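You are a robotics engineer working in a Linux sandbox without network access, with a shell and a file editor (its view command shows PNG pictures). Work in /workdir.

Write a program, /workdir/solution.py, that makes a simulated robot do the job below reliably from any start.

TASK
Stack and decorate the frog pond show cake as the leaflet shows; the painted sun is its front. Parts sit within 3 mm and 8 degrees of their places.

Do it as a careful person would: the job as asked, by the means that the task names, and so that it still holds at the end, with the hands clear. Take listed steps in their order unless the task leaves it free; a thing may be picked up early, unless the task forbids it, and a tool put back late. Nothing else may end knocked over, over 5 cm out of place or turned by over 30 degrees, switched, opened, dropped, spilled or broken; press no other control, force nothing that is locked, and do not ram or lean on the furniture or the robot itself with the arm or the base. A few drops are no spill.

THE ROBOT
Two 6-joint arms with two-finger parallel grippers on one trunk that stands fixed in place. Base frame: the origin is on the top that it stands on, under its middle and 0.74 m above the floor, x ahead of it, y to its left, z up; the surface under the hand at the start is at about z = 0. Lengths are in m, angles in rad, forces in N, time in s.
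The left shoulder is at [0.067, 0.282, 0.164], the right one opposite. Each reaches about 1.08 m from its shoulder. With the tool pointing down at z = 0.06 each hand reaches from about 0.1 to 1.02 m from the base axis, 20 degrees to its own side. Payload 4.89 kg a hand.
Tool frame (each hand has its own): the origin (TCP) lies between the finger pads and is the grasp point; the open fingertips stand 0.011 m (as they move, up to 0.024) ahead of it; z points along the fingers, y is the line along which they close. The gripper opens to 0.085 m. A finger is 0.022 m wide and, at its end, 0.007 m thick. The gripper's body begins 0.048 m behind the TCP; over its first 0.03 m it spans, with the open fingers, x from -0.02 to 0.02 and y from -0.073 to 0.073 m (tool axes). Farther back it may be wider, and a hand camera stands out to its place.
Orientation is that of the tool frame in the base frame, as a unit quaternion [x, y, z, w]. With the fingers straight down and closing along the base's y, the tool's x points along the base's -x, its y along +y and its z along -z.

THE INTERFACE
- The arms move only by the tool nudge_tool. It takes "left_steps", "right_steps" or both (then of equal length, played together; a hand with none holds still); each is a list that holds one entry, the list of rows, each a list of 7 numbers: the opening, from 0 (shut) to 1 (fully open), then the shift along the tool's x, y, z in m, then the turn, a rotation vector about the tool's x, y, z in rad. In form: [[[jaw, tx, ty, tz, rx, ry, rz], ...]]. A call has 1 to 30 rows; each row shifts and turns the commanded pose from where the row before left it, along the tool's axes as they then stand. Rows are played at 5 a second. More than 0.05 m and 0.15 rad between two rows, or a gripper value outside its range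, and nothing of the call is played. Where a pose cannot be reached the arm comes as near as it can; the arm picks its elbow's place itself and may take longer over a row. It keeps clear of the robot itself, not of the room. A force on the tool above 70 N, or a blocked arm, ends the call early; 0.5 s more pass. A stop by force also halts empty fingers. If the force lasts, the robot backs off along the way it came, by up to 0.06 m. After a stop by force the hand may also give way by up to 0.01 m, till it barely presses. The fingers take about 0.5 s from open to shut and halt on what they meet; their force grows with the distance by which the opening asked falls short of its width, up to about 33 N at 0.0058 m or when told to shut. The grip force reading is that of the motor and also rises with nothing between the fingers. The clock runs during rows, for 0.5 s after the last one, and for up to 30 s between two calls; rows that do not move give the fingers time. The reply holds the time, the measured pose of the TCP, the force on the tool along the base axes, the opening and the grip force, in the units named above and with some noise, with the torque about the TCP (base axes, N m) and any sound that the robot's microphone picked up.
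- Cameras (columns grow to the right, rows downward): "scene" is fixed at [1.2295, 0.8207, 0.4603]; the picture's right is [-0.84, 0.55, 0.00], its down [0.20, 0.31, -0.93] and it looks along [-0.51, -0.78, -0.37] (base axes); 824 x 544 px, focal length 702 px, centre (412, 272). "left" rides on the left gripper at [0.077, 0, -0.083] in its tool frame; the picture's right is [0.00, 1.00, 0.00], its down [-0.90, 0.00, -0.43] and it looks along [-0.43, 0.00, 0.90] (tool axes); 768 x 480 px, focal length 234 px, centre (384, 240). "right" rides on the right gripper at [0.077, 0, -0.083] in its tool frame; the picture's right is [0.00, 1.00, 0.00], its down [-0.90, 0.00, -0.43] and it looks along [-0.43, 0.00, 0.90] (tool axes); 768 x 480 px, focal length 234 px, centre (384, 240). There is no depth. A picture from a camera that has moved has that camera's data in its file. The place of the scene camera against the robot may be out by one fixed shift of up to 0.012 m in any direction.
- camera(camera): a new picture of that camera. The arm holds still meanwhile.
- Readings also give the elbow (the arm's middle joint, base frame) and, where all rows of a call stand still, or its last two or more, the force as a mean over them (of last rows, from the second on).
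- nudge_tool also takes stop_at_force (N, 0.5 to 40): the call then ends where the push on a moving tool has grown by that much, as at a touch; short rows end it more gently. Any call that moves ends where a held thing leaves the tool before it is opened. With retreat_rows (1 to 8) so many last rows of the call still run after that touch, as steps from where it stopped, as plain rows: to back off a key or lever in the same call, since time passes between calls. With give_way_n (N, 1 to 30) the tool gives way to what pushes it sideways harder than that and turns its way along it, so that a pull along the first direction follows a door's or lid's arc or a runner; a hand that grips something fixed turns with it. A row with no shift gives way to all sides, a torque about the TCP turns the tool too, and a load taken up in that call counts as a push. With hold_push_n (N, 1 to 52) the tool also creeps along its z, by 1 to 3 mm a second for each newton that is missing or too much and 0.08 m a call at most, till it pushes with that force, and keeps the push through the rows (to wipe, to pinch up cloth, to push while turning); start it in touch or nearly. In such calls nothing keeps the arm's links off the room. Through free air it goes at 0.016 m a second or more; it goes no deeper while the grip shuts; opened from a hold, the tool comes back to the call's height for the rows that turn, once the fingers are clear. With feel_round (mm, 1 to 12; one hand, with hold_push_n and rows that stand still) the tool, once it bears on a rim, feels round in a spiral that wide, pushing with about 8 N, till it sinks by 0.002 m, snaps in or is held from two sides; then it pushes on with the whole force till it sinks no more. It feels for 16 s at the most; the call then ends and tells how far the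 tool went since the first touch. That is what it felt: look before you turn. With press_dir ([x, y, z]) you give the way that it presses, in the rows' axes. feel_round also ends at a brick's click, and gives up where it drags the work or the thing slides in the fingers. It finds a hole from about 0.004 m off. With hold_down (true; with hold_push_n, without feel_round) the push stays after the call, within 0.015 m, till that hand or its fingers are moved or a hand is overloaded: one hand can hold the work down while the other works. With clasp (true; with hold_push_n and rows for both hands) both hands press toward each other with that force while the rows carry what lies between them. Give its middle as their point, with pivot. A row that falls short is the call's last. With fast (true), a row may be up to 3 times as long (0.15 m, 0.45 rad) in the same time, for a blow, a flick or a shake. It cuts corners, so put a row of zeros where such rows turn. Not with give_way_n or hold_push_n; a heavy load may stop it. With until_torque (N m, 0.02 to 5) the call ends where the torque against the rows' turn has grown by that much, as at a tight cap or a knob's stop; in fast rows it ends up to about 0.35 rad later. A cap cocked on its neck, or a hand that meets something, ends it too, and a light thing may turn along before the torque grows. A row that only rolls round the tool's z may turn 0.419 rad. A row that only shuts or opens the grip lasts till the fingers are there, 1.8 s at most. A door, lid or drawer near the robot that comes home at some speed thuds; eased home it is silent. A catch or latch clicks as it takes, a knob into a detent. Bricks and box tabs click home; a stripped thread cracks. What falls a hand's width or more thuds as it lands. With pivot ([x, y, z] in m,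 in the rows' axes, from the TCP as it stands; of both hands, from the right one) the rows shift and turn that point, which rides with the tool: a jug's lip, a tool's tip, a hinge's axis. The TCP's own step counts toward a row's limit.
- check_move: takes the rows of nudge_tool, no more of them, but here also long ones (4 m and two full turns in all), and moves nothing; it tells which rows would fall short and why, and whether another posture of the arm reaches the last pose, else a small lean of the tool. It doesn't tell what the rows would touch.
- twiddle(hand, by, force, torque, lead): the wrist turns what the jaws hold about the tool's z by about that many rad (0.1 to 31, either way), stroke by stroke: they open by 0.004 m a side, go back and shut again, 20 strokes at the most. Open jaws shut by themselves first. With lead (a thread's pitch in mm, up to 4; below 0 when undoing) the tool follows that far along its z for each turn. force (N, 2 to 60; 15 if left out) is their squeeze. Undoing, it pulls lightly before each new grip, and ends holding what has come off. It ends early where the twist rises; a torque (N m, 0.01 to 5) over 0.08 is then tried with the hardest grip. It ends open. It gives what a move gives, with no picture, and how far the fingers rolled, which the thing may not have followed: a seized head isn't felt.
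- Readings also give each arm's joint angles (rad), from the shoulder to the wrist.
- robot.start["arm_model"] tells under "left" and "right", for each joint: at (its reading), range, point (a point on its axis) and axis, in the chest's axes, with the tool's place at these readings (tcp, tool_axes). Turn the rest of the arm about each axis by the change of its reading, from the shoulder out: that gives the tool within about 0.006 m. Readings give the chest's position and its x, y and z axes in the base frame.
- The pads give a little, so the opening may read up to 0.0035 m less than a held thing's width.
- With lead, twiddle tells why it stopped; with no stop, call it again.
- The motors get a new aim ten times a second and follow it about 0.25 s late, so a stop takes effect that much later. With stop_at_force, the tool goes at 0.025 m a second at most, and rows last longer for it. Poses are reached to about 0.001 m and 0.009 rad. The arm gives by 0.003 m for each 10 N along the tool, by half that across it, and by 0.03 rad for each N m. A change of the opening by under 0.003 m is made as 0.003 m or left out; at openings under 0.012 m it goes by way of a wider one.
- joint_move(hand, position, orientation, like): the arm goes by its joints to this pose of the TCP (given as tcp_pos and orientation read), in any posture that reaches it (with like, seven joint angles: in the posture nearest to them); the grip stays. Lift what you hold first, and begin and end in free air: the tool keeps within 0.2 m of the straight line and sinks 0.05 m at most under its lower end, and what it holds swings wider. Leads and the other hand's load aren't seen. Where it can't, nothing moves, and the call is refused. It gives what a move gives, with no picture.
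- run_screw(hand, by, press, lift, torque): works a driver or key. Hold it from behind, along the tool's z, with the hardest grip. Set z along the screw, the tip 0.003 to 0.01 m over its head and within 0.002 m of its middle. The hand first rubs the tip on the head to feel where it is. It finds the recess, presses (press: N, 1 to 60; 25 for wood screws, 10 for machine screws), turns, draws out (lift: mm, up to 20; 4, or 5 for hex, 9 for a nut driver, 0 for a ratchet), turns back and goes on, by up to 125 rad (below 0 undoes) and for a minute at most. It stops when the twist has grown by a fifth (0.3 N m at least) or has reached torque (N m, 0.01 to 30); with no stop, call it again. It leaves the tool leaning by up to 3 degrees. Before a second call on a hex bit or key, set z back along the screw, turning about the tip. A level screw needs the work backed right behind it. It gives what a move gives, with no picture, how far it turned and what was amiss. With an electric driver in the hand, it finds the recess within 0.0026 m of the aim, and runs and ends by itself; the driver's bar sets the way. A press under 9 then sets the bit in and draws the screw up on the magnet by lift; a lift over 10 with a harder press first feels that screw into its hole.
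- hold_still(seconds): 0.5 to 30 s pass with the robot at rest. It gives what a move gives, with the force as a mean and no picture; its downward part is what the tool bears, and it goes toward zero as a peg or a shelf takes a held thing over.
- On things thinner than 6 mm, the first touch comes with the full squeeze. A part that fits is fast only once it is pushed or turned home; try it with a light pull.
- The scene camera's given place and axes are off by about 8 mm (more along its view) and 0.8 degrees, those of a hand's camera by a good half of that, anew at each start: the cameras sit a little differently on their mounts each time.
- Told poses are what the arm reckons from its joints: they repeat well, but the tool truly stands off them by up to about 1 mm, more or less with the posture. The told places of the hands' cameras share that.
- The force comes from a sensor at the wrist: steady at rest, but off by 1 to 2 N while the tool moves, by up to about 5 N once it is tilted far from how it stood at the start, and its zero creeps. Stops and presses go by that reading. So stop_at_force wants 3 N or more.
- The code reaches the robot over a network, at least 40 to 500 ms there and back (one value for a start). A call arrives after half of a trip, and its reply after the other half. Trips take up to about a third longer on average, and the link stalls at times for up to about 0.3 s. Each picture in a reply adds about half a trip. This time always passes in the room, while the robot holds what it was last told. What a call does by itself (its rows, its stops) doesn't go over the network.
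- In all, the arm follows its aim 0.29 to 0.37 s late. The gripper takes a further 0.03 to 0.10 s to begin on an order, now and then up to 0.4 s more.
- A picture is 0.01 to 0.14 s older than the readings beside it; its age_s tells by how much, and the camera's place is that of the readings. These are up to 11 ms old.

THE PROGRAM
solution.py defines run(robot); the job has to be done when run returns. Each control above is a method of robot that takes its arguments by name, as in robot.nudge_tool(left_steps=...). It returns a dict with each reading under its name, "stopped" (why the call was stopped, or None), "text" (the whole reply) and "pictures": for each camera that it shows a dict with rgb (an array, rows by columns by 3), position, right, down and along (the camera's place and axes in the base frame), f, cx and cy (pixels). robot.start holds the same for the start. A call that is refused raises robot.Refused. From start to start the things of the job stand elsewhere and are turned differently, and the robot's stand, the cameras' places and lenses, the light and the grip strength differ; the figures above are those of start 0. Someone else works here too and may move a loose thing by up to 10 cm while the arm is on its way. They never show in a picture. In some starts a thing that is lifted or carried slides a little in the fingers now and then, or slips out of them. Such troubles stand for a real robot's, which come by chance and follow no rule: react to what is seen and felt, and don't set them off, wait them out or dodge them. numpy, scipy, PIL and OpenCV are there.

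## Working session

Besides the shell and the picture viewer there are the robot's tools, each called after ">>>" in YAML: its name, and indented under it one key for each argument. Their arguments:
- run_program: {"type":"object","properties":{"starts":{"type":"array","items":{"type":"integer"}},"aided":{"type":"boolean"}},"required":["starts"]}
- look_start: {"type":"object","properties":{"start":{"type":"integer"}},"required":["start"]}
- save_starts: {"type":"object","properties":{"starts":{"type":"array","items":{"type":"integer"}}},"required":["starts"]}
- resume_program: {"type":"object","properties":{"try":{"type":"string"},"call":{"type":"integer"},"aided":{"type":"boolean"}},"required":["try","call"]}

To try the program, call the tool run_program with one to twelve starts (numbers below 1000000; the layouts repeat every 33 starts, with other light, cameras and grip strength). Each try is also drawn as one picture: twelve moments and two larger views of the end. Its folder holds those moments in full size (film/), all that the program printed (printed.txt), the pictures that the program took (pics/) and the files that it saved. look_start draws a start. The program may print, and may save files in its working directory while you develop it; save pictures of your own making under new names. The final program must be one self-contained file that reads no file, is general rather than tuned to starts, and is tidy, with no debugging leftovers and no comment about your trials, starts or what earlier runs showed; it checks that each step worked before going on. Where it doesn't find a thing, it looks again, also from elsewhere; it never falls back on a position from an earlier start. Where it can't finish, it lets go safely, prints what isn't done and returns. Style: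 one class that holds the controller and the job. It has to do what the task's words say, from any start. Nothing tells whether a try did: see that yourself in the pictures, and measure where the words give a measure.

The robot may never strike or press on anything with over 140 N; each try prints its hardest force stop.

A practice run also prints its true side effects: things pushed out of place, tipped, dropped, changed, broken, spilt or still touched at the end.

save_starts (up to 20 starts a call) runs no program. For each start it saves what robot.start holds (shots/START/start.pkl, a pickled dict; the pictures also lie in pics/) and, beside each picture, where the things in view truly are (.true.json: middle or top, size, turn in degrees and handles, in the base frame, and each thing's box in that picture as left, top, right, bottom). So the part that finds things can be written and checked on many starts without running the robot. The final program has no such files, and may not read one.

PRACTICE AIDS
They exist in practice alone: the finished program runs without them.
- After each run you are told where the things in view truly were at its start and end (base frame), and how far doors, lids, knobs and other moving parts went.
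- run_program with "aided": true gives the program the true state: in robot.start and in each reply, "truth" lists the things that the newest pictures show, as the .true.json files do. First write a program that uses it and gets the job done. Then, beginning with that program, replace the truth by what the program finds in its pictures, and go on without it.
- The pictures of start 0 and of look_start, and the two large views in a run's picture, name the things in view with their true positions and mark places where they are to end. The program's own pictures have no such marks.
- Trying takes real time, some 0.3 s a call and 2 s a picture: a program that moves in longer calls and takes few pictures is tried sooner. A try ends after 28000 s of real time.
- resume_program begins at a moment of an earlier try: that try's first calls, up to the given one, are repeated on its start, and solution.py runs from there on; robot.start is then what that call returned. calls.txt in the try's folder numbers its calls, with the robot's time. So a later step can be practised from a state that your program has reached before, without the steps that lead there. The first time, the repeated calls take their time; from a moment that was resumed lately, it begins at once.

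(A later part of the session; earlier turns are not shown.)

```bash
cd /workdir; ls; ls dev dev/src; wc -l dev/src/*; cat dev/mk.sh; cat dev/m4.py; cat dev/hooks.py; cat dev/sh.sh dev/sh2.sh
```

```text
__pycache__
dev
pics
runs
shots
solution.py
start0
v
dev:
a1.py
a10.py
a2.py
a3.py
a4.py
a5.py
a6.py
a7.py
a8.py
a9.py
b1.py
b2.py
b3.py
b4.py
b5.py
b6.py
b7.py
b8.py
b9.py
ba.py
c1.py
c10.py
c2.py
c3.py
c4.py
c5.py
c6.py
c7.py
c8.py
c9.py
calL0.npy
core.py
core_old.py
dry.py
dryall.sh
e1.py
e2.py
e3.py
e4.py
e5.py
ed.py
fixed.pkl
hooks.py
kin.py
lg.py
m1.py
m2.py
m3.py
m4.py
m5.py
m6.py
m7.py
meas.py
mk.sh
mkcore.sh
mkview.py
mkw.py
mkworlds.py
o1.txt
o2.txt
o_a.txt
o_b.txt
opt.py
opt2.py
sh.sh
sh2.sh
sim.py
sl.py
src
src_011
stuck19_lily.pkl
stuck1_lily.pkl
stuck20_small.pkl
stuck24_lily.pkl
stuck27_lily.pkl
stuck27_pilla.pkl
stuck7_lily.pkl
t0.py
t1.py
t10.py
t11.py
t12.py
t2.py
t3.py
t4.py
t5.py
t6.py
t7.py
t8.py
t9.py
vu.py
w1.pkl
w10.pkl
w11.pkl
w12.pkl
w13.pkl
w16.pkl
w17.pkl
w18.pkl
w19.pkl
w2.pkl
w20.pkl
w21.pkl
w22.pkl
w23.pkl
w24.pkl
w25.pkl
w26.pkl
w27.pkl
w28.pkl
w29.pkl
w3.pkl
w30.pkl
w31.pkl
w32.pkl
w4.pkl
w5.pkl
w6.pkl
w7.pkl
w8.pkl
w9.pkl
wl.py
xlib.py

dev/src:
00_head.py
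10_geom.py
20_robot.py
30_models.py
40_vision.py
50_parts.py
60_motion.py
70_survey.py
75_watch.py
80_job.py
    23 dev/src/00_head.py
   157 dev/src/10_geom.py
   157 dev/src/20_robot.py
   256 dev/src/30_models.py
   247 dev/src/40_vision.py
   201 dev/src/50_parts.py
   274 dev/src/60_motion.py
   199 dev/src/70_survey.py
   125 dev/src/75_watch.py
   561 dev/src/80_job.py
  2200 total
cd /workdir/dev; cat src/*.py > core.py; cat core.py hooks.py $1 > ../solution.py; python -c "import py_compile;py_compile.compile('../solution.py',doraise=True)"
def main(b):
    b.build()


# ---- practice hooks
import pickle, time, traceback
np.set_printoptions(precision=4, suppress=True, linewidth=200)
KINDS = {k.name: k for k, _ in STOCK}
LOG = []; SETBACKS = []
def note(*a):
    with open('notes.txt', 'a') as f: print(*a, file=f)
def snapshot(b):
    ps = [{**vars(p), 'kind': p.kind.name} for p in b.parts]
    for p in ps:
        p.pop('site', None)
    return pickle.loads(pickle.dumps(dict(parts=ps, held={h: next((i for i, p in enumerate(b.parts) if p is b.held[h]), None) for h in HANDS},
        reading={k: v for k, v in b.reading.items() if k not in ('pictures', 'text', 'arm_model')},
        **{k: getattr(b, k) for k in ('opening', 'mount', 'offset', 'cake', 'table', 'leaflet', 'boards', 'marks', 'unseen', 'mishaps')})))
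class Spy:
    def __init__(s, r): s.r = r; s.n = 0; s.start = r.start; s.Refused = r.Refused
    def __getattr__(s, k):
        def f(**kw):
            if s.b.reading['time'] > 2100 or len(SETBACKS) > 11: raise RuntimeError('practice cap')
            o = getattr(s.r, k)(**kw); s.n += 1
            if k == 'camera':
                P = dict(o['pictures'][kw['camera']]); P.pop('rgb')
                LOG.append(dict(n=s.n, hand=kw['camera'], pic=P, by=[f.name for f in traceback.extract_stack()[-5:-1]], state=snapshot(s.b)))
            elif o.get('stopped'): note('  call', s.n, 'STOP', o['stopped'])
            return o
        return f
def run(robot):
    spy = Spy(robot); b = spy.b = CakeBuilder(spy)
    t = time.process_time()
    try:
        main(b)
    except Exception:
        note(traceback.format_exc()); print(traceback.format_exc()[-300:])
    finally:
        LOG.append(dict(n=spy.n, hand=None, state=snapshot(b))); pickle.dump(LOG, open('log.pkl', 'wb'))
        note('cpu', round(time.process_time() - t), 'sim', b.reading['time'], 'calls', spy.n, 'pics', len(LOG))
def traced(name, after):
    f = getattr(CakeBuilder, name)
    def g(self, *a, **k):
        pre = dict(cake=self.cake and self.cake.frame.copy(), ih={h: p and p.in_hand.copy() for h, p in self.held.items()}, n=self.robot.n)
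        if name == 'aim': pre['base'] = a[0].base.frame.copy()
        o = f(self, *a, **k); after(self, o, pre, *a); return o
    setattr(CakeBuilder, name, g)
mm = lambda v: (np.asarray(v) * 1e3).round(1)
dg = lambda f: round(np.degrees(angle_between(Z, f[:3, 2])), 1)
traced("pick", lambda b, o, pre, pl: (lambda h, p: note(f'PICK {pre["n"]}-{b.robot.n} pic{len(LOG)-1}', h, p.kind.name, mm(p.frame[:3, 3]), dg(p.frame), 'sc', round(p.score, 2), 'lean', round(180 - dg(p.in_hand)), 'spin', round(np.degrees(np.arctan2(p.in_hand[1, 1], p.in_hand[1, 0]))), 'gap', mm(b.gap(h)), 'Fz', round(b.force(h)[2], 1)))(pl.hand, pl.part))
traced("check_grip", lambda b, o, pre, h, v, *fl: note(f'  grip pic{len(LOG)-1}', mm((b.held[h].in_hand - pre['ih'][h])[:3, 3]), np.degrees(turn_of(b.held[h].in_hand[:3, :3] @ pre['ih'][h][:3, :3].T)).round(1), 'sc', round(b.held[h].score, 2)))
traced('aim', lambda b, o, pre, s, v: note('  aim', o, mm((s.base.frame - pre['base'])[:3, 3])))
traced('insert', lambda b, o, pre, h, home, d, sh: note('  in', mm((b.tool(h) - home)[:3, 3]), 'F', b.force(h).round(1), 'calls', b.robot.n - pre['n']))
traced('find_cake_again', lambda b, o, pre, h, v: note('CAKE', b.robot.n, mm((b.cake.frame - pre['cake'])[:3, 3])))
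traced('forget', lambda b, o, pre, p: note('FORGET', b.robot.n, f'pic{len(LOG)-1}', p.kind.name, mm(p.frame[:3, 3]), round(p.score, 2)))
traced('confirm', lambda b, o, pre, h, p, s: note('  conf', b.known(p), f'pic{len(LOG)-1}', round(p.score, 2), mm((inverse(s.base.frame @ s.seat) @ p.frame)[:3, 3]), 'cake' if s.base is b.cake else 'BOARD', 't', round(b.reading['time'])))
traced('refit', lambda b, o, pre, p, v: note('  refit', o, p.kind.name, f'pic{len(LOG)-1}', mm(p.frame[:3, 3]), dg(p.frame), round(p.score, 2)))
traced('search', lambda b, o, pre, s, v: note('SEARCH', b.robot.n, f'pic{len(LOG)-1}', 'missing', [k.name for k in b.missing()], 't', round(b.reading['time'])))
traced("choose", lambda b, o, pre, s: note("NOPLAN") if o is None else note('CHOOSE', o.hand, o.part.kind.name, mm(o.part.frame[:3, 3]), dg(o.part.frame), 'cost', round(o.cost, 2), 'cake' if o.sites[0].base is b.cake else 'BOARD' if o.sites[0].depth else 'TABLE', 'cpu', round(time.process_time())))
_print = print
def print(*a, **k):
    _print(*a, **k)
    if not k: note('PRINT', *a); SETBACKS.append(a)
traced('push_leaflet', lambda b, o, pre, h, st, d: note('LEAFLET', h, d, mm((b.leaflet.frame - b.leaflet.home)[:3, 3]), round(np.degrees(heading(b.leaflet.frame) - heading(b.leaflet.home)), 1), b.leaflet.doubt))
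traced('unblock', lambda b, o, pre, s: note('UNBLOCK', o.hand, 'fine' if b.fine else '', 'GRAB' if o.widths[1] == OPEN else '', round(o.cost, 1), 'cpu', round(time.process_time())))
grep -v "CRASH\|STOP touch\|refit True\|aim True\|  in \|  grip\|^CHOOSE.*cost [012]\...\? cake\|conf True.*cake\|^PICK.*lean [01]5\? " $1 | uniq -c | sed "s/^ *1 //" | cut -c1-170 | awk '/^END/{e=e" | "$0;next}{print}END{gsub(/END /,"",e);print e}'
# notes from a given line pattern on, compact
sed -n "/$2/,\$p" $1 | sed 's/  call [0-9]* STOP stopped in row [0-9]* (.* hand): the force on the tool changed.*/T/' | grep -v "^ *File\|^  *[\^~]\|Traceback\|^    [a-z*]\|^$\|During\|run_path\|refit True" | uniq -c | sed "s/^ *1 //" | cut -c1-140 | awk '/T$/{printf "%s;", $1=="T"?"T":$1"T"; next}{print}' | head -${3:-70}
```

```bash
cd /workdir/dev; cat src/80_job.py
```

```text
    # ------------------------------------------------------------ planning a grip

    def pick_cost(self, hand, handle, tool, solids):
        """The cost of closing the hand on a handle in a pose, and the opening to come with."""
        for price, gap in enumerate(PICK_GAPS if tool[2, 2] < -0.28 else ()):
            cost = self.crowding(hand, [tool, backed(tool, 0.02), backed(tool, HOVER)],
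                                 self.hand_balls(handle.width + gap), solids)
            if cost < np.inf:
                cost += 0.3 * self.crowding(hand, [tool, shifted(tool, Z * LIFT)], self.hand_balls(handle.width), solids)
                across = max(0, HANDS[hand] * (self.cake.frame[1, 3] - tool[1, 3]) - 0.08)
                cost += 0.05 * np.linalg.norm(turn_of(self.tool(hand)[:3, :3].T @ tool[:3, :3]))
                return cost + 3 * price + 15 * across + 4 * abs(tool[2, 1]), handle.width + gap
        return np.inf, OPEN

    def place_cost(self, hand, site, seat, in_hand, solids, spare=0.0):
        """The cost of putting a held part into a seat, and how far short of home it is let go."""
        home, balls = seat @ inverse(in_hand), self.hand_balls(site.handle.width + RELEASE_GAP)
        above = shifted(home, Z * (site.depth + HOVER + 6 * spare))
        if home[2, 2] < -0.28 and joints_for(hand, above) is not None:
            pegged = bool(site.depth and site.kind.bore)
            for short in (standoff(site.kind, in_hand), site.depth / 2) if pegged else (0,):
                tool = shifted(home, Z * short)
                cost = self.crowding(hand, [tool, backed(tool, 0.02), backed(tool, HOVER), above],
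                                     balls, solids, spare - 0.5 * MM)
                if cost < np.inf:
                    return site.price + cost + 100 * short, short
        return np.inf, 0

    def plan(self, hand, part, sites, limit=np.inf):
        """The cheapest grip that takes a part to one of some sites at less than a limit, or None."""
        part_kind, handle, solids, seats = part.kind, sites[0].handle, packed(self.bodies(part)), seats_of(sites)
        fingers, hull = self.hand_balls(handle.width + PICK_GAPS[1]), packed(hull_of(part_kind, np.eye(4)))
        best, least_place = None, 0.0
        for effort, *grip in FINE_GRIPS if self.fine else handle.grips:
            if effort + least_place >= limit:
                break
            straight, places = grip_on(handle, *grip), {}
            if (sites[0].depth and standoff(part_kind, straight) > part_kind.peg / 2
                    or clearances(balls_at(inverse(straight), fingers), hull, 0.01).min() < MM):
                continue
            for spin in grip_spins(part, self.fine):
                tool = part.frame @ inverse(spun(straight, spin))
                in_hand = straight if part_kind.round and part_kind.bore else spun(straight, spin)
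                cost, opening = self.pick_cost(hand, handle, tool, solids)
                for site, seat in seats if effort + cost + least_place < limit else ():
                    key = ((seat @ inverse(in_hand)).round(3) + 0.0).tobytes()
                    if key not in places:
                        places[key] = self.place_cost(hand, site, seat, in_hand, solids, 1.2 * MM)[0]
                    if effort + cost + places[key] < limit:
                        limit = effort + cost + places[key]
                        best = Record(cost=limit, tool=tool, opening=opening, in_hand=in_hand, hand=hand, part=part,
                                      sites=sites, widths=handle.width + np.array((-4, 1.6)) * MM,
                                      again=lambda: self.plan(hand, part, sites))
                if places and in_hand is straight and min(places.values()) == np.inf:
                    break
            if best and places:
                least_place = max(least_place, min(*places.values(), best.cost) - 0.8)
        return best

    def board_sites(self, part_kind):
        """The free holes in the boards that fit a kind of part."""
        sites = [site_for(part_kind, board, hole, board.holes)
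                 for board in self.boards for hole in board.holes if hole[3] == part_kind.bore]
        bodies = [body for part in self.loose() for body in hull_of(part.kind, part.frame)]
        return [site for site in sites
                if all(distance_to(body, carry(site.base.frame @ site.seat, Z * (site.depth + 0.008))) > 0.025
                       for body in bodies)]

    def roomy_spots(self, part):
        """Some points over the table with much room round them, near a part."""
        points = self.cake.frame[:3, 3] * (1, 0, 0) + [
            (x, y, 0.02) for x in np.arange(-0.21, 0.19, 0.03) for y in np.arange(-0.48, 0.61, 0.03)]
        points = points[points[:, 0] > 0.48]
        edge = (self.table.half - np.abs(carry(inverse(self.table.frame), points)[:, :2])).min(1)
        room = np.min([edge - 0.05] + [distance_to(body, points) for body in self.bodies(part)
                                       if body.frame[2, 3] > -0.04], axis=0)
        for _ in range(5):
            best = np.argmax(np.minimum(room, 0.09) - 0.03 * np.linalg.norm(points - part.frame[:3, 3], axis=1))
            if room[best] > part.kind.radius + 0.01:
                yield points[best]
            room[np.linalg.norm(points - points[best], axis=1) < 0.1] = -1

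    def retake_cost(self, part_kind, seat, solids):
        """The cost of taking a part from a seat with the hand leaning toward its head."""
        lean = max(angle_between(Z, seat[:3, 2]) - np.pi / 4, 0)
        grips = [spun(grip_on(part_kind.handle, way * lean, 0, 1), spin) for way in (-1, 1) for spin in (0, np.pi)]
        return min(self.pick_cost(hand, part_kind.handle, shifted(seat, Z * 0.02) @ inverse(grip), solids)[0]
                   for hand in HANDS for grip in grips)

    def table_sites(self, part, tilt, handle):
        """Places on the table, easy to take a part from, where it may be laid at a tilt or else as it lies."""
        part_kind, solids = part.kind, packed(self.bodies(part))
        rotation = part.frame[:3, :3] if tilt is None else turn(Y * np.radians(tilt))
        spins = (0,) if tilt is None else (0, np.pi) if part_kind.round else SPINS
        seats = [pose(spot, turn(Z * yaw) @ rotation) @ pose(-part_kind.middle)
                 for spot in self.roomy_spots(part) for yaw in SPINS[::2]]
        seats = [shifted(seat, Z * (LAY_HEIGHT - carry(seat, part_kind.balls[:, :3])[:, 2].min())) for seat in seats]
        costs = [self.retake_cost(part_kind, seat, solids) for seat in seats]
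        return [Record(kind=part_kind, base=Record(frame=np.eye(4)), seat=seats[index], marks=(), depth=0,
                       handle=handle, price=costs[index], spins=spins)
                for index in np.argsort(costs) if costs[index] < 4]

    def targets(self, part, sites):
        """Where a part may be taken, each with a price: to its sites, or to a rest where it can be gripped anew."""
        part_kind = part.kind
        yield 0, lambda: sites
        yield 22 if upright(part.frame) else 2.5, lambda: self.board_sites(part_kind)
        if not part_kind.bore:
            yield 30, lambda: self.table_sites(part, 0, part_kind.handle)
        elif part.frame[2, 2] > -0.9:
            yield 30 if upright(part.frame) else 10, lambda: self.table_sites(part, part_kind.lying[0], part_kind.handle)
            if not upright(part.frame):
                yield 18, lambda: self.table_sites(part, part_kind.lying[0], PEG_HANDLE)
        else:
            yield 3, lambda: self.table_sites(part, 75, PEG_HANDLE)
            yield 5, lambda: self.table_sites(part, 85, PEG_HANDLE)
            yield 14, lambda: self.table_sites(part, 180, PEG_HANDLE)

    def choose(self, sites):
        """The plan for the next part; those that have fallen over come first, while there is room on the cake."""
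        parts = sorted((part for part in self.loose() if part.kind is sites[0].kind), key=lambda part: part.frame[1, 3])
        for standing in (False, True):
            best = None
            options = [(*target, part) for part in parts if upright(part.frame) == standing
                       for target in self.targets(part, sites)]
            for price, find_sites, part in sorted(options, key=lambda option: option[0]):
                if best and best.cost < max(price + 1, GOOD_PLAN):
                    break
                targets = find_sites()
                for hand in self.hands_for(part.frame[:3, 3]):
                    if targets and not (best and best.cost < price + GOOD_PLAN):
                        plan = self.plan(hand, part, targets, best.cost - price if best else np.inf)
                        if plan:
                            best, plan.cost = plan, plan.cost + price
            if best:
                return best
        return None

    # ------------------------------------------------------------ when there is no grip

    def unblock(self, sites):
        """A plan where there was none: by a closer look, finer grips, more room for the arm, or a plain grab."""
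        part_kind = sites[0].kind
        for part in self.loose():
            if part.kind is part_kind:
                point = carry(part.frame, part_kind.middle)
                views = [view for yaws in ((0.9, 0.4, 0), (-0.9, -0.4, 1.6))
                         for view in self.look_at(self.hands_for(point)[0], point, yaws=yaws, distance=0.17)]
                if views and not self.refit(part, views):
                    self.forget(part)
                    raise Setback(f"the {part_kind.name} is not where it was")
        plan = self.last_resort(sites)
        if plan is None and self.move_leaflet(sites):
            plan = self.last_resort(sites)
        if plan is None:
            raise Setback(f"no {part_kind.name} can be found and gripped")
        return plan

    def last_resort(self, sites):
        """A plan by plain grips, by finely graded ones or else by a grab; or None."""
        for self.fine in (False, True):
            plan = self.choose(sites)
            if plan:
                return plan
        plans = [self.plan_grab(hand, part) for part in self.loose() if part.kind is sites[0].kind for hand in HANDS]
        return min(filter(None, plans), key=lambda plan: plan.cost, default=None)

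    def plan_grab(self, hand, part):
        """The cheapest grab that just moves a part into the open, or None."""
        solids, handle = packed(self.bodies(part)), Record(width=0.06)
        spots = [site for site in self.table_sites(part, None, handle)
                 if np.linalg.norm((site.seat - part.frame)[:2, 3]) > 0.06]
        grabs = [(*self.pick_cost(hand, Record(width=width), tool, solids), tool, width)
                 for tool, width in grabs_at(part, self.ground_of(part))]
        for cost, opening, tool, handle.width in sorted(grabs, key=lambda grab: grab[0] + 100 * grab[3]):
            in_hand = inverse(tool) @ part.frame
            if cost < np.inf and any(self.place_cost(hand, *option, in_hand, solids, 1.2 * MM)[0] < np.inf
                                     for option in seats_of(spots)):
                return Record(cost=cost, tool=tool, opening=opening, in_hand=in_hand, hand=hand, part=part,
                              sites=spots, widths=(0.002, OPEN), again=lambda: self.plan_grab(hand, part))
        return None

    def move_leaflet(self, sites):
        """Push the leaflet aside, well within what counts as its place, if an arm then reaches a part."""
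        leaflet, foot = self.leaflet, self.leaflet.frame
        things = self.bodies()[len(self.barriers()) + 1:]
        for hand, (forward, inward) in product(HANDS, ((0.028, 0.028), (0.058, 0.025), (0.02, 0.02))):
            way = foot[:3, :3] @ (forward, -HANDS[hand] * inward, 0)
            goal = pushed(foot, HANDS[hand], way)
            edge = carry(goal, np.linspace(-Y, Y, 60) * LEAFLET_SIZE[0] / 2 + Z * 0.005)
            if (np.linalg.norm((goal - leaflet.home)[:2, 3]) < 0.04
                    and min(distance_to(body, edge).min() for body in things) > 0.012):
                start = self.beside_leaflet(hand, way)
                leaflet.frame = goal
                helps = start is not None and self.last_resort(sites)
                leaflet.frame = foot
                if helps:
                    self.push_leaflet(hand, start, way)
                    return True
        return False

    def beside_leaflet(self, hand, way):
        """A pose with the shut fingers just short of the leaflet's side edge, low down, fit for a push; or None."""
        foot, side, balls = self.leaflet.frame, HANDS[hand], self.hand_balls(0)
        edge = sheet_of(foot) @ pose((0, side * LEAFLET_SIZE[0] / 2, 0.055))
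        before, sheet = packed(self.bodies()), packed(self.barriers()[2:3])
        self.leaflet.frame = pushed(foot, side, way + 0.008 * unit(way))
        after, self.leaflet.frame = packed(self.bodies()), foot
        options = []
        for back, lean, spin in product((0, 0.2, 0.4, 0.6, 0.8), (0.3, 0.5, 0.7, 0.9), SPINS):
            rotation = foot[:3, :3] @ turn(Y * back) @ turn(-X * side * lean) @ pointing_down(spin)
            touching = backed(pose(edge[:3, 3], rotation), tip_reach(0) - 0.015)
            slant = np.arccos(abs(unit(np.cross(edge[:3, 2], rotation[:, 2])) @ unit(way)))
            for short in np.arange(0.014, 0.034, 0.002) if slant < 0.55 else ():
                start = shifted(touching, -short * unit(way))
                if clearances(balls_at(start, balls), sheet, 0.02).min() > 0.006:
                    cost = max(self.crowding(hand, [start, backed(start, 0.03), backed(start, 0.06)], balls, before, 0.004),
                               self.crowding(hand, [shifted(start, way)], balls, after, 0.004))
                    options.append((cost + 3 * slant + 100 * short, start))
                    break
        return next((start for cost, start in sorted(options, key=lambda option: option[0])[:5]
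                     if cost < np.inf and self.way_to(hand, backed(start, 0.06))), None)

    def push_leaflet(self, hand, start, way):
        """Push the leaflet from a pose beside it, and see where it has gone."""
        leaflet, run_up = self.leaflet, 0.008 * unit(way)
        self.set_opening(hand, 0.002)
        self.travel(hand, backed(start, 0.06))
        self.move(hand, line(self.tool(hand), start, 0.012), stop_at_force=8)
        self.play(hand, line(start, shifted(start, run_up + way), 0.005), stop_at_force=15)
        leaflet.frame = pushed(leaflet.frame, HANDS[hand], ((self.tool(hand) - start)[:3, 3] - run_up) * (1, 1, 0))
        clear = shifted(self.tool(hand), -1.5 * run_up)
        self.move(hand, line(self.tool(hand), clear, 0.012) + line(clear, backed(clear, 0.06), 0.012))
        for shift in ((0, 0, 0), (0.06, 0, 0.03), (0.03, -0.1 * HANDS[hand], 0.03)):
            seen = find_leaflet(self.overview(hand, shift), self.table.frame, self.table.half, self.cake.frame)
< truncated lines 236-266 >
...1))
        self.held[hand] = part
        self.set_opening(hand, 0)
        if not plan.widths[0] < self.gap(hand) < plan.widths[1]:
            self.release(hand, plan.opening)
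            self.forget(part)
            raise Setback(f"what the hand closed on is not as wide as a {name}")
        self.shift(hand, Z * LIFT, still=0)
        if not self.holds(hand):
            raise Setback(f"the {name} was missed")
        return plan

    def holds(self, hand):
        return self.gap(hand) > 0.0015

    def check_grip(self, hand, view, floor=-1.0):
        """Fit the held part's place in the hand to a view; returns how far its tip has moved aside."""
        part, tool = self.held[hand], self.tool(hand)
        part_kind, before = part.kind, tool @ part.in_hand
        windows = self.windows(part, [view], before)
        if likeness(windows, part_kind, before, floor)[1] < 0.2:
            return 0.0
        across, pivot = tool[:3, 1], carry(before, Z * part_kind.handle.height)
        ahead, yaw = unit(np.cross(across, Z)), [(Z, 0.2)] * (not part_kind.round)
        sliding = freedom([(across, 0.0008), (Z, 0.005)], [(ahead, 0.01)] + yaw)
        turning = freedom([(ahead, 0.004), (across, 0.002), (Z, 0.006)], [(across, 0.2), (ahead, 0.03)] + yaw)

        def fitted(start, ways, handicap):
            frame = fit_part(windows, part_kind, start, ways, floor, pivot=pivot)
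            return likeness(windows, part_kind, frame, floor)[0] - handicap, frame

        fits = [fitted(shifted(tool @ part.as_picked, -Z * slide), sliding, 3 * slide) for slide in (0, 0.008)]
        if np.abs(part.in_hand - part.as_picked).max() > 0.03:
            fits.append(fitted(before, sliding, 0.04))
        fits.append(fitted(max(fits, key=lambda fit: fit[0])[1], turning, 0.15))
        if max(fit[0] for fit in fits) < part_kind.sure:
            fits += [fitted(pose(pivot, turn(across * angle)) @ pose(-pivot) @ before, turning, 0.18)
                     for angle in (-0.9, -0.6, -0.3, 0.3, 0.6, 0.9)]
        part.score, frame = max(fits, key=lambda fit: fit[0])
        if part.score < 0.8 * part_kind.likeness:
            raise Setback(f"the {part_kind.name} does not show in the hand")
        part.in_hand = inverse(tool) @ frame
        return np.linalg.norm((frame - before)[:2, 3])

    # ------------------------------------------------------------ placing

    def best_seat(self, hand, sites):
        """The site and the frame on its base that suit the present grip best."""
        part, solids, here = self.held[hand], packed(self.bodies()), self.tool(hand)

        def cost(option):
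            tool = option[1] @ inverse(part.in_hand)
            return (self.place_cost(hand, *option, part.in_hand, solids)[0] + 2 * np.linalg.norm((tool - here)[:2, 3])
                    + 0.2 * np.linalg.norm(turn_of(here[:3, :3].T @ tool[:3, :3])))

        for site, seat in sorted(seats_of(sites), key=cost)[:8]:
            if cost((site, seat)) < np.inf and self.way_to(hand, hover_pose(site, seat, part.in_hand)):
                return site, inverse(site.base.frame) @ seat
        raise Setback(f"the {part.kind.name} can not be placed with this grip")

    def aim(self, site, view):
        """Correct the frame of a site's base by the holes that a view shows; False if it shows none."""
        frame, found = fit_holes([view], site.base.frame, site.marks, leeway=(0.004, 0.004, 0.0002, 0.003))
        if found and site.base is self.cake:
            self.move_cake(frame)
        elif found:
            site.base.frame = frame
        return bool(found) or not site.marks

    def aim_from_aside(self, hand, site):
        """Aim with the camera over the site, where the held part does not hide it."""
        for yaws in ((0, 0.5, -0.5), (1.4, -1.4)):
            views = self.look_at(hand, carry(site.base.frame, site.seat[:3, 3] + Z * site.depth), yaws=yaws, distance=0.25)
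            self.check_supports(hand, views)
            if any(self.aim(site, view) for view in views):
                return
        raise Setback(f"the place for the {site.kind.name} does not show")

    def put(self, hand, sites):
        """Take the held part to one of some sites, seat it and let go."""
        part, aimed = self.held[hand], False
        if part.kind is MIDDLE_TIER and sites[0].marks:
            self.aim_from_aside(hand, sites[0])
            aimed = True
        for _ in range(6):
            site, seat = self.best_seat(hand, sites)
            self.travel(hand, hover_pose(site, site.base.frame @ seat, part.in_hand))
            view = self.look(hand)
            if not self.holds(hand):
                raise Setback(f"the {part.kind.name} has slipped out")
            if self.cake_strayed(view):
                self.find_cake_again(hand, view)
                continue
            slid = self.check_grip(hand, view) if site.depth else 0
            if not (aimed or self.aim(site, view)):
                self.aim_from_aside(hand, site)
                aimed = True
            elif slid < 0.003:
                break
        else:
            raise Setback(f"the {part.kind.name} can not be lined up")
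        seat = site.base.frame @ seat
        if not site.depth:
            return self.set_down(hand, shifted(seat, -Z * LAY_HEIGHT) @ inverse(part.in_hand))
        cost, short = self.place_cost(hand, site, seat, part.in_hand, packed(self.bodies()), -0.5 * MM)
        if cost == np.inf:
            raise Setback(f"the {part.kind.name} can not be placed with this grip")
        self.insert(hand, seat @ inverse(part.in_hand), site.depth, short)
        part.frame = seat
        self.release(hand)
        self.confirm(hand, part, site)

    def lower(self, hand, height, free):
        """Lower the tool gently to a height, giving way to a hole's mouth; True if it bears on something."""
        for _ in range(4):
            here = self.tool(hand)
            stopped = self.play(hand, line(here, shifted(here, Z * (height - here[2, 3])), 0.002), still=3, stop_at_force=6)
            if not self.holds(hand):
                raise Setback("the part has slipped out")
            push = self.force(hand) - free
            aside = np.linalg.norm(push[:2])
            if stopped or push[2] < 1.8 or aside < max(0.45 * push[2], 1) or self.tool(hand)[2, 3] < height + 0.0005:
                break
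            self.shift(hand, push * (1, 1, 0) * 0.6 * MM / aside)
        return bool(stopped) or push[2] >= 1.8

    def insert(self, hand, home, depth, short):
        """Lower the held part home, or to `short` of it, feeling round for the hole if it does not go in."""
        floor, mouth = home[2, 3], home[2, 3] + depth
        for peck, shift in enumerate(PECKS):
            self.settle(hand, shifted(home, shift + Z * (depth + 0.004)))
            if peck == 0:
                self.move(hand, [], still=3)
                free = self.force(hand)
            if not self.lower(hand, mouth - 0.003, free):
                bears = self.lower(hand, floor + short if short > MM else floor - 0.0015, free)
                if not bears and short <= MM and not self.lower(hand, floor - 0.004, free):
                    raise Setback("nothing bears the part")
                if self.tool(hand)[2, 3] < floor + 0.6 * depth:
                    return self.check_entry(hand, home, depth) if peck else None
            if peck == 0 and self.tool(hand)[2, 3] > mouth + 0.0025:
                raise Setback("the part bears too early")
            self.shift(hand, Z * (mouth + 0.006 - self.tool(hand)[2, 3]), still=0)
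        raise Setback("the hole was not found")

    def check_entry(self, hand, home, depth):
        """Make sure that the held part went in rather than gave way in the fingers."""
        part = self.held[hand]
        if self.check_grip(hand, self.look(hand), (home @ part.in_hand)[2, 3] + depth * bool(part.kind.bore)) > 0.004:
            raise Setback("the part has turned in the hand")

    def set_down(self, hand, goal):
        """Lower the held part till the hand is at a goal or bears on something, and let go."""
        self.settle(hand, shifted(goal, Z * 0.012), MM)
        self.play(hand, line(self.tool(hand), goal, 0.002), stop_at_force=4)
        self.held[hand].frame = self.tool(hand) @ self.held[hand].in_hand
        self.release(hand)

    def release(self, hand, opening=0.0):
        self.set_opening(hand, max(self.gap(hand) + RELEASE_GAP, opening))
        self.held[hand] = None
        self.shift(hand, -HOVER * self.tool(hand)[:3, 2], 0.015)

    def confirm(self, hand, part, site):
        """Look at a part that has been let go; it is forgotten if it does not show in its site."""
        part_kind, seat = part.kind, part.frame
        floor = seat[2, 3] + site.depth * bool(part_kind.bore)
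        ways = freedom([(X, 0.0004), (Y, 0.0004), (Z, 0.004)], [(Z, 0.2)] * (not part_kind.round))
        views = [self.watch(hand)]
        for yaws in ((0.9, -0.9, 0), (-1.4, 1.4), None):
            windows = self.windows(part, views)
            if windows:
                part.frame = fit_part(windows, part_kind, seat, ways, floor)
                part.score, judged = likeness(windows, part_kind, part.frame, floor)
                if part_kind.round and likeness(windows, part_kind, seat, floor)[0] > part.score - 0.08:
                    part.frame = seat
                if self.known(part) and judged > 0.3 and part.score > part_kind.likeness and (
                        yaws is None or site.base is not self.cake or sits_in(part, site)):
                    return
            if yaws:
                views += self.look_at(hand, carry(seat, part_kind.middle), yaws=yaws)
        self.forget(part)

    # ------------------------------------------------------------ setbacks

    def recover(self):
        """Draw the hands out of whatever they were at, and note a part that has been lost."""
        for hand in HANDS:
            part, tool = self.held[hand], self.tool(hand)
            if part is None and tool[2, 3] > 0.3:
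                continue
            away = shifted(tool, Z * LIFT) if part else backed(tool, HOVER)
            cramped = clearances(balls_at(tool, self.present_balls(hand)), packed(self.bodies()), 0.02).min() < 0.015
            self.play(hand, line(tool, away, 0.012) if cramped else [], still=4)
            if part and not self.holds(hand):
                self.held[hand], part.frame = None, tool @ part.in_hand
                self.forget(part)

    def deliver(self, hand, sites):
        """Put the held part into a site; failing that, into a board or back where it was."""
        part = self.held[hand]
        for targets in (sites, sites, sites, self.board_sites(part.kind)):
            if self.held[hand] and targets:
                try:
                    self.put(hand, targets)
                except Setback as setback:
                    print(f"setback: {setback}")
                    self.shun(hand, self.tool(hand))
                    self.recover()
        self.put_back(hand)

    def put_back(self, hand):
        part = self.held[hand]
        if part:
            self.travel(hand, shifted(self.picked_at, Z * LIFT))
            self.set_down(hand, self.picked_at)
            self.forget(part)

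    # ------------------------------------------------------------ the job

    def vacant(self, sites):
        """Those sites that still lack their part; parts that sit in theirs are noted as placed."""
        for site in sites:
            for part in self.loose():
                if part.kind is site.kind and sits_in(part, site):
                    part.placed = site.filled = True
        return [site for site in sites if not site.filled]

    def carry_out(self, plan):
        """Take a part where a plan says; a grip that does not get it onto the cake is shunned."""
        try:
            plan = self.pick(plan)
            self.deliver(plan.hand, plan.sites)
        finally:
            if not any(site.base is self.cake and sits_in(plan.part, site) for site in plan.sites):
                self.shun(plan.hand, plan.tool)

    def fill(self, sites):
        """Put a part of the right kind into each of some sites."""
        for _ in range(8 + 3 * len(sites)):
            try:
                for hand in HANDS:
                    self.put_back(hand)
                if len(self.missing()) > self.unseen or not any(part.kind is sites[0].kind for part in self.loose()):
                    self.search_again()
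                if self.vacant(sites):
                    self.fine = False
                    self.carry_out(self.choose(self.vacant(sites)) or self.unblock(self.vacant(sites)))
            except Setback as setback:
                print(f"setback: {setback}")
                self.recover()
            if not self.vacant(sites):
                return
        raise Setback(f"the {sites[0].kind.name} can not be placed")

    def steps(self):
        """The leaflet's steps, each as its sites and the holes by which the cake is known meanwhile."""
        def sites(part_kind, mouths, marks, spins=SPINS):
            return [site_for(part_kind, self.cake, mouth, marks, spins) for mouth in mouths]

        far_first = sorted(CANDLE_HOLES, key=lambda hole: -carry(self.cake.frame, hole[:3]) @ level(0.4))
        return [(sites(PILLAR, PILLAR_HOLES, CAKE_HOLES), CAKE_HOLES),
                (sites(PAD, PAD_HOLES, CAKE_HOLES), CAKE_HOLES + PILLAR_TOPS),
                (sites(LILY, LILY_HOLES, CAKE_HOLES), CAKE_HOLES + PILLAR_TOPS),
                (sites(BULRUSH, BULRUSH_HOLES, CAKE_HOLES), CAKE_HOLES + PILLAR_TOPS),
                (sites(MIDDLE_TIER, [(0, 0, PILLAR_TOPS[0][2])], PILLAR_TOPS, SPINS[::6]), PILLAR_TOPS),
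                (sites(SMALL_TIER, [DOWEL_TOP], CANDLE_HOLES), CANDLE_HOLES),
                (sites(FROG, [FROG_HOLE], [FROG_HOLE], [0]), CANDLE_HOLES + [FROG_HOLE]),
                *((sites(CANDLE, [hole], CANDLE_HOLES), CANDLE_HOLES) for hole in far_first)]

    def finish(self):
        """Empty both hands and take them out of the way."""
        for hand in HANDS:
            for action in (self.put_back, lambda hand: self.follow(hand, self.parking(hand))):
                try:
                    action(hand)
                except Setback as setback:
                    print(f"setback: {setback}")

    def build(self):
        """Do the whole job, and say what is left undone."""
        try:
            self.survey()
            for sites, self.marks in self.steps():
                self.fill(sites)
        except Setback as setback:
            print(f"giving up: {setback}")
        self.finish()
        for part_kind, count in STOCK:
            placed = sum(part.placed and part.kind is part_kind for part in self.parts)
            if placed < count:
                print(f"not done: {count - placed} x {part_kind.name}")


def run(robot):
    CakeBuilder(robot).build()
```

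>>> run_program:
  starts: [73,67,52,57,60]

```text
start 73: the program ran to its end; ended at 1097 s after 552 calls; force stops 0; side effects: none; picture: runs/017_start73/film.png
truly, at the start (base frame, m): show cake base middle [0.585, 0.055, 0.041], turned 90.0 degrees; middle cake tier middle [0.435, -0.286, 0.047], turned -52.0 degrees; small cake tier middle [0.749, -0.381, 0.023], turned 111.0 degrees; cake candle middle [0.723, -0.187, 0.043], turned 88.0 degrees; cake candle middle [0.725, -0.133, 0.043], turned 88.0 degrees; cake candle middle [0.669, -0.185, 0.043], turned 88.0 degrees; cake candle middle [0.671, -0.131, 0.043], turned 88.0 degrees; cake pillar middle [0.41, 0.142, 0.034], turned 16.0 degrees; cake pillar middle [0.772, -0.065, 0.034], turned -106.0 degrees; cake pillar middle [0.779, -0.283, 0.034], turned -108.0 degrees; cake pillar middle [0.436, -0.083, 0.034], turned -104.0 degrees; sugar lily pad middle [0.778, 0.297, 0.014], turned 11.0 degrees; sugar lily pad middle [0.593, 0.48, 0.014], turned 155.0 degrees; sugar lily pad middle [0.747, 0.368, 0.014], turned -33.0 degrees; sugar water lily middle [0.661, 0.464, 0.018], turned -30.0 degrees; sugar water lily middle [0.741, 0.013, 0.018], turned 171.0 degrees
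truly, at the end (base frame, m): show cake base middle [0.585, 0.055, 0.041], turned 90.0 degrees; middle cake tier middle [0.586, 0.056, 0.171], turned 1.0 degrees; small cake tier middle [0.586, 0.055, 0.209], turned 111.0 degrees; cake candle middle [0.625, 0.056, 0.204], turned 43.0 degrees; cake candle middle [0.587, 0.015, 0.204], turned 104.0 degrees; cake candle middle [0.586, 0.096, 0.204], turned -31.0 degrees; cake candle middle [0.545, 0.055, 0.204], turned 58.0 degrees; cake pillar middle [0.557, 0.083, 0.098], turned 16.0 degrees; cake pillar middle [0.613, 0.083, 0.098], turned -106.0 degrees; cake pillar middle [0.614, 0.027, 0.098], turned -108.0 degrees; cake pillar middle [0.558, 0.027, 0.098], turned -104.0 degrees; sugar lily pad middle [0.658, 0.079, 0.078], turned 56.0 degrees; sugar lily pad middle [0.631, -0.008, 0.078], turned 169.0 degrees; sugar lily pad middle [0.585, 0.132, 0.078], turned -17.0 degrees; sugar water lily middle [0.63, 0.117, 0.082], turned -30.0 degrees; sugar water lily middle [0.585, -0.022, 0.082], turned -173.0 degrees
setback: the left hand was stopped: stopped in row 1 (left hand): the held thing left the tool; the commanded pose is now the measured one
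setback: the right hand was stopped: stopped in row 4 (right hand): the held thing left the tool; the commanded pose is now the measured one

start 67: the program ran to its end; ended at 895 s after 474 calls; force stops 0; side effects: none; picture: runs/017_start67/film.png
truly, at the start (base frame, m): show cake base middle [0.651, 0.05, 0.041], turned -5.0 degrees; middle cake tier middle [0.652, -0.385, 0.047], turned 19.0 degrees; small cake tier middle [0.763, -0.159, 0.023], turned 139.0 degrees; cake candle middle [0.673, -0.183, 0.043], turned 88.0 degrees; cake candle middle [0.675, -0.13, 0.043], turned 88.0 degrees; cake candle middle [0.619, -0.181, 0.043], turned 88.0 degrees; cake candle middle [0.621, -0.127, 0.043], turned 88.0 degrees; cake pillar middle [0.468, -0.271, 0.034], turned -59.0 degrees; cake pillar middle [0.75, -0.239, 0.034], turned 156.0 degrees; cake pillar middle [0.544, -0.237, 0.034], turned 176.0 degrees; cake pillar middle [0.396, 0.113, 0.034], turned -129.0 degrees; sugar lily pad middle [0.353, 0.419, 0.014], turned -124.0 degrees; sugar lily pad middle [0.458, 0.234, 0.014], turned -128.0 degrees; sugar lily pad middle [0.775, 0.359, 0.009], turned -176.0 degrees; sugar water lily middle [0.43, 0.461, 0.018], turned 71.0 degrees; sugar water lily middle [0.683, 0.406, 0.01], turned -82.0 degrees
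truly, at the end (base frame, m): show cake base middle [0.651, 0.05, 0.041], turned -5.0 degrees; middle cake tier middle [0.65, 0.051, 0.171], turned 175.0 degrees; small cake tier middle [0.649, 0.051, 0.209], turned 134.0 degrees; cake candle middle [0.689, 0.048, 0.204], turned 38.0 degrees; cake candle middle [0.646, 0.01, 0.204], turned 114.0 degrees; cake candle middle [0.653, 0.091, 0.204], turned 128.0 degrees; cake candle middle [0.61, 0.053, 0.204], turned 24.0 degrees; cake pillar middle [0.62, 0.025, 0.098], turned -64.0 degrees; cake pillar middle [0.676, 0.02, 0.098], turned 148.0 degrees; cake pillar middle [0.625, 0.08, 0.098], turned 172.0 degrees; cake pillar middle [0.681, 0.076, 0.098], turned -134.0 degrees; sugar lily pad middle [0.668, -0.025, 0.078], turned -99.0 degrees; sugar lily pad middle [0.584, 0.011, 0.078], turned -133.0 degrees; sugar lily pad middle [0.727, 0.043, 0.078], turned 61.0 degrees; sugar water lily middle [0.62, -0.02, 0.082], turned 125.0 degrees; sugar water lily middle [0.575, 0.057, 0.082], turned -67.0 degrees

start 52: the program ran to its end; ended at 1150 s after 500 calls; force stops 0; side effects: none; picture: runs/017_start52/film.png
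truly, at the start (base frame, m): show cake base middle [0.786, 0.035, 0.041], turned 89.0 degrees; middle cake tier middle [0.679, -0.287, 0.047], turned -94.0 degrees; small cake tier middle [0.915, -0.266, 0.023], turned 143.0 degrees; cake candle middle [0.855, -0.183, 0.043], turned 89.0 degrees; cake candle middle [0.856, -0.129, 0.043], turned 89.0 degrees; cake candle middle [0.801, -0.182, 0.043], turned 89.0 degrees; cake candle middle [0.802, -0.128, 0.043], turned 89.0 degrees; cake pillar middle [0.962, -0.174, 0.034], turned 49.0 degrees; cake pillar middle [0.62, 0.172, 0.034], turned -35.0 degrees; cake pillar middle [0.583, -0.217, 0.034], turned -10.0 degrees; cake pillar middle [0.638, -0.152, 0.034], turned 133.0 degrees; sugar lily pad middle [0.976, 0.054, 0.014], turned -157.0 degrees; sugar lily pad middle [0.633, 0.284, 0.014], turned -90.0 degrees; sugar lily pad middle [0.597, 0.38, 0.014], turned -131.0 degrees; sugar water lily middle [0.962, 0.314, 0.018], turned 40.0 degrees; sugar water lily middle [0.972, 0.466, 0.018], turned 101.0 degrees
truly, at the end (base frame, m): show cake base middle [0.786, 0.034, 0.041], turned 89.0 degrees; middle cake tier middle [0.788, 0.034, 0.171], turned -91.0 degrees; small cake tier middle [0.788, 0.034, 0.209], turned 143.0 degrees; cake candle middle [0.828, 0.034, 0.204], turned 56.0 degrees; cake candle middle [0.747, 0.035, 0.204], turned 29.0 degrees; cake candle middle [0.787, -0.006, 0.204], turned 133.0 degrees; cake candle middle [0.788, 0.074, 0.204], turned 28.0 degrees; cake pillar middle [0.815, 0.006, 0.098], turned 48.0 degrees; cake pillar middle [0.815, 0.062, 0.098], turned -37.0 degrees; cake pillar middle [0.759, 0.063, 0.098], turned 133.0 degrees; sugar lily pad middle [0.831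, -0.028, 0.078], turned -135.0 degrees; sugar lily pad middle [0.859, 0.058, 0.078], turned -106.0 degrees; sugar lily pad middle [0.787, 0.111, 0.078], turned -162.0 degrees; sugar water lily middle [0.786, -0.042, 0.082], turned 69.0 degrees; sugar water lily middle [0.859, 0.01, 0.082], turned 15.0 degrees; sugar water lily middle [0.832, 0.096, 0.082], turned 74.0 degrees
setback: there is no grip on the lily pad
setback: the left hand was stopped: stopped in row 3 (left hand): the arm was blocked (forearm on something outside); the commanded pose is now the measured one

start 57: the program ran to its end; ended at 1085 s after 542 calls; force stops 0; side effects: none; picture: runs/017_start57/film.png
truly, at the start (base frame, m): show cake base middle [0.616, 0.06, 0.041], turned 165.0 degrees; middle cake tier middle [0.448, -0.418, 0.047], turned -65.0 degrees; small cake tier middle [0.776, -0.203, 0.023], turned -65.0 degrees; cake candle middle [0.678, -0.224, 0.043], turned 79.0 degrees; cake candle middle [0.689, -0.171, 0.043], turned 79.0 degrees; cake candle middle [0.625, -0.213, 0.043], turned 79.0 degrees; cake candle middle [0.636, -0.16, 0.043], turned 79.0 degrees; cake pillar middle [0.636, -0.406, 0.034], turned -94.0 degrees; cake pillar middle [0.53, -0.315, 0.034], turned 110.0 degrees; cake pillar middle [0.777, -0.334, 0.034], turned 5.0 degrees; cake pillar middle [0.449, -0.216, 0.034], turned 151.0 degrees; sugar lily pad middle [0.382, 0.353, 0.014], turned -27.0 degrees; sugar lily pad middle [0.756, 0.405, 0.014], turned 33.0 degrees; sugar lily pad middle [0.773, 0.322, 0.014], turned -151.0 degrees; sugar water lily middle [0.618, 0.49, 0.018], turned 95.0 degrees; sugar water lily middle [0.437, 0.185, 0.018], turned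 79.0 degrees
truly, at the end (base frame, m): show cake base middle [0.616, 0.06, 0.041], turned 165.0 degrees; middle cake tier middle [0.617, 0.059, 0.171], turned 166.0 degrees; small cake tier middle [0.617, 0.059, 0.209], turned -71.0 degrees; cake candle middle [0.656, 0.049, 0.204], turned 19.0 degrees; cake candle middle [0.606, 0.02, 0.204], turned 109.0 degrees; cake candle middle [0.626, 0.098, 0.204], turned 109.0 degrees; cake candle middle [0.578, 0.069, 0.204], turned 19.0 degrees; cake pillar middle [0.582, 0.04, 0.098], turned -94.0 degrees; cake pillar middle [0.65, 0.08, 0.098], turned 110.0 degrees; cake pillar middle [0.636, 0.026, 0.098], turned -29.0 degrees; cake pillar middle [0.596, 0.094, 0.098], turned 151.0 degrees; sugar lily pad middle [0.611, 0.137, 0.078], turned -13.0 degrees; sugar lily pad middle [0.542, 0.079, 0.078], turned -57.0 degrees; sugar lily pad middle [0.688, 0.087, 0.078], turned -153.0 degrees; sugar water lily middle [0.568, 0.12, 0.082], turned 65.0 degrees; sugar water lily middle [0.658, 0.124, 0.082], turned -13.0 degrees
setback: the place for the middle tier does not show
setback: the place for the middle tier does not show
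setback: the place for the middle tier does not show
setback: the place for the middle tier does not show

start 60: the program ran to its end; ended at 1942 s after 1033 calls; force stops 0; side effects: none; picture: runs/017_start60/film.png
truly, at the start (base frame, m): show cake base middle [0.794, 0.002, 0.041], turned 3.0 degrees; middle cake tier middle [0.911, -0.439, 0.047], turned 107.0 degrees; small cake tier middle [1.008, -0.225, 0.023], turned 45.0 degrees; cake candle middle [0.831, -0.242, 0.043], turned 87.0 degrees; cake candle middle [0.834, -0.188, 0.043], turned 87.0 degrees; cake candle middle [0.777, -0.239, 0.043], turned 87.0 degrees; cake candle middle [0.78, -0.185, 0.043], turned 87.0 degrees; cake pillar middle [0.676, -0.43, 0.034], turned 96.0 degrees; cake pillar middle [0.639, -0.128, 0.034], turned -96.0 degrees; cake pillar middle [0.788, -0.344, 0.034], turned 97.0 degrees; cake pillar middle [0.903, -0.293, 0.034], turned -49.0 degrees; sugar lily pad middle [0.96, 0.168, 0.014], turned 143.0 degrees; sugar lily pad middle [0.971, -0.008, 0.014], turned -97.0 degrees; sugar lily pad middle [0.799, 0.378, 0.021], turned -66.0 degrees; sugar water lily middle [0.716, 0.418, 0.018], turned -121.0 degrees; sugar water lily middle [0.947, 0.26, 0.018], turned 33.0 degrees
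truly, at the end (base frame, m): show cake base middle [0.794, 0.002, 0.041], turned 3.0 degrees; middle cake tier middle [0.795, 0.002, 0.171], turned -177.0 degrees; small cake tier middle [0.795, 0.002, 0.209], turned 108.0 degrees; cake candle middle [0.834, 0.004, 0.204], turned -98.0 degrees; cake candle middle [0.755, -0.001, 0.204], turned 45.0 degrees; cake candle middle [0.797, -0.037, 0.204], turned 135.0 degrees; cake candle middle [0.793, 0.042, 0.204], turned 36.0 degrees; cake pillar middle [0.821, 0.032, 0.098], turned -102.0 degrees; cake pillar middle [0.765, 0.029, 0.098], turned 92.0 degrees; cake pillar middle [0.824, -0.024, 0.098], turned -74.0 degrees; sugar lily pad middle [0.735, -0.046, 0.078], turned 147.0 degrees; sugar lily pad middle [0.822, -0.07, 0.078], turned -21.0 degrees; sugar lily pad middle [0.871, 0.006, 0.078], turned -78.0 degrees; sugar water lily middle [0.859, -0.04, 0.082], turned 17.0 degrees; sugar water lily middle [0.718, -0.001, 0.082], turned 67.0 degrees; sugar frog middle [0.795, 0.002, 0.243], turned 2.0 degrees
setback: the hole was not found
setback: the hole was not found
setback: the hole was not found
setback: nothing bears the part
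```

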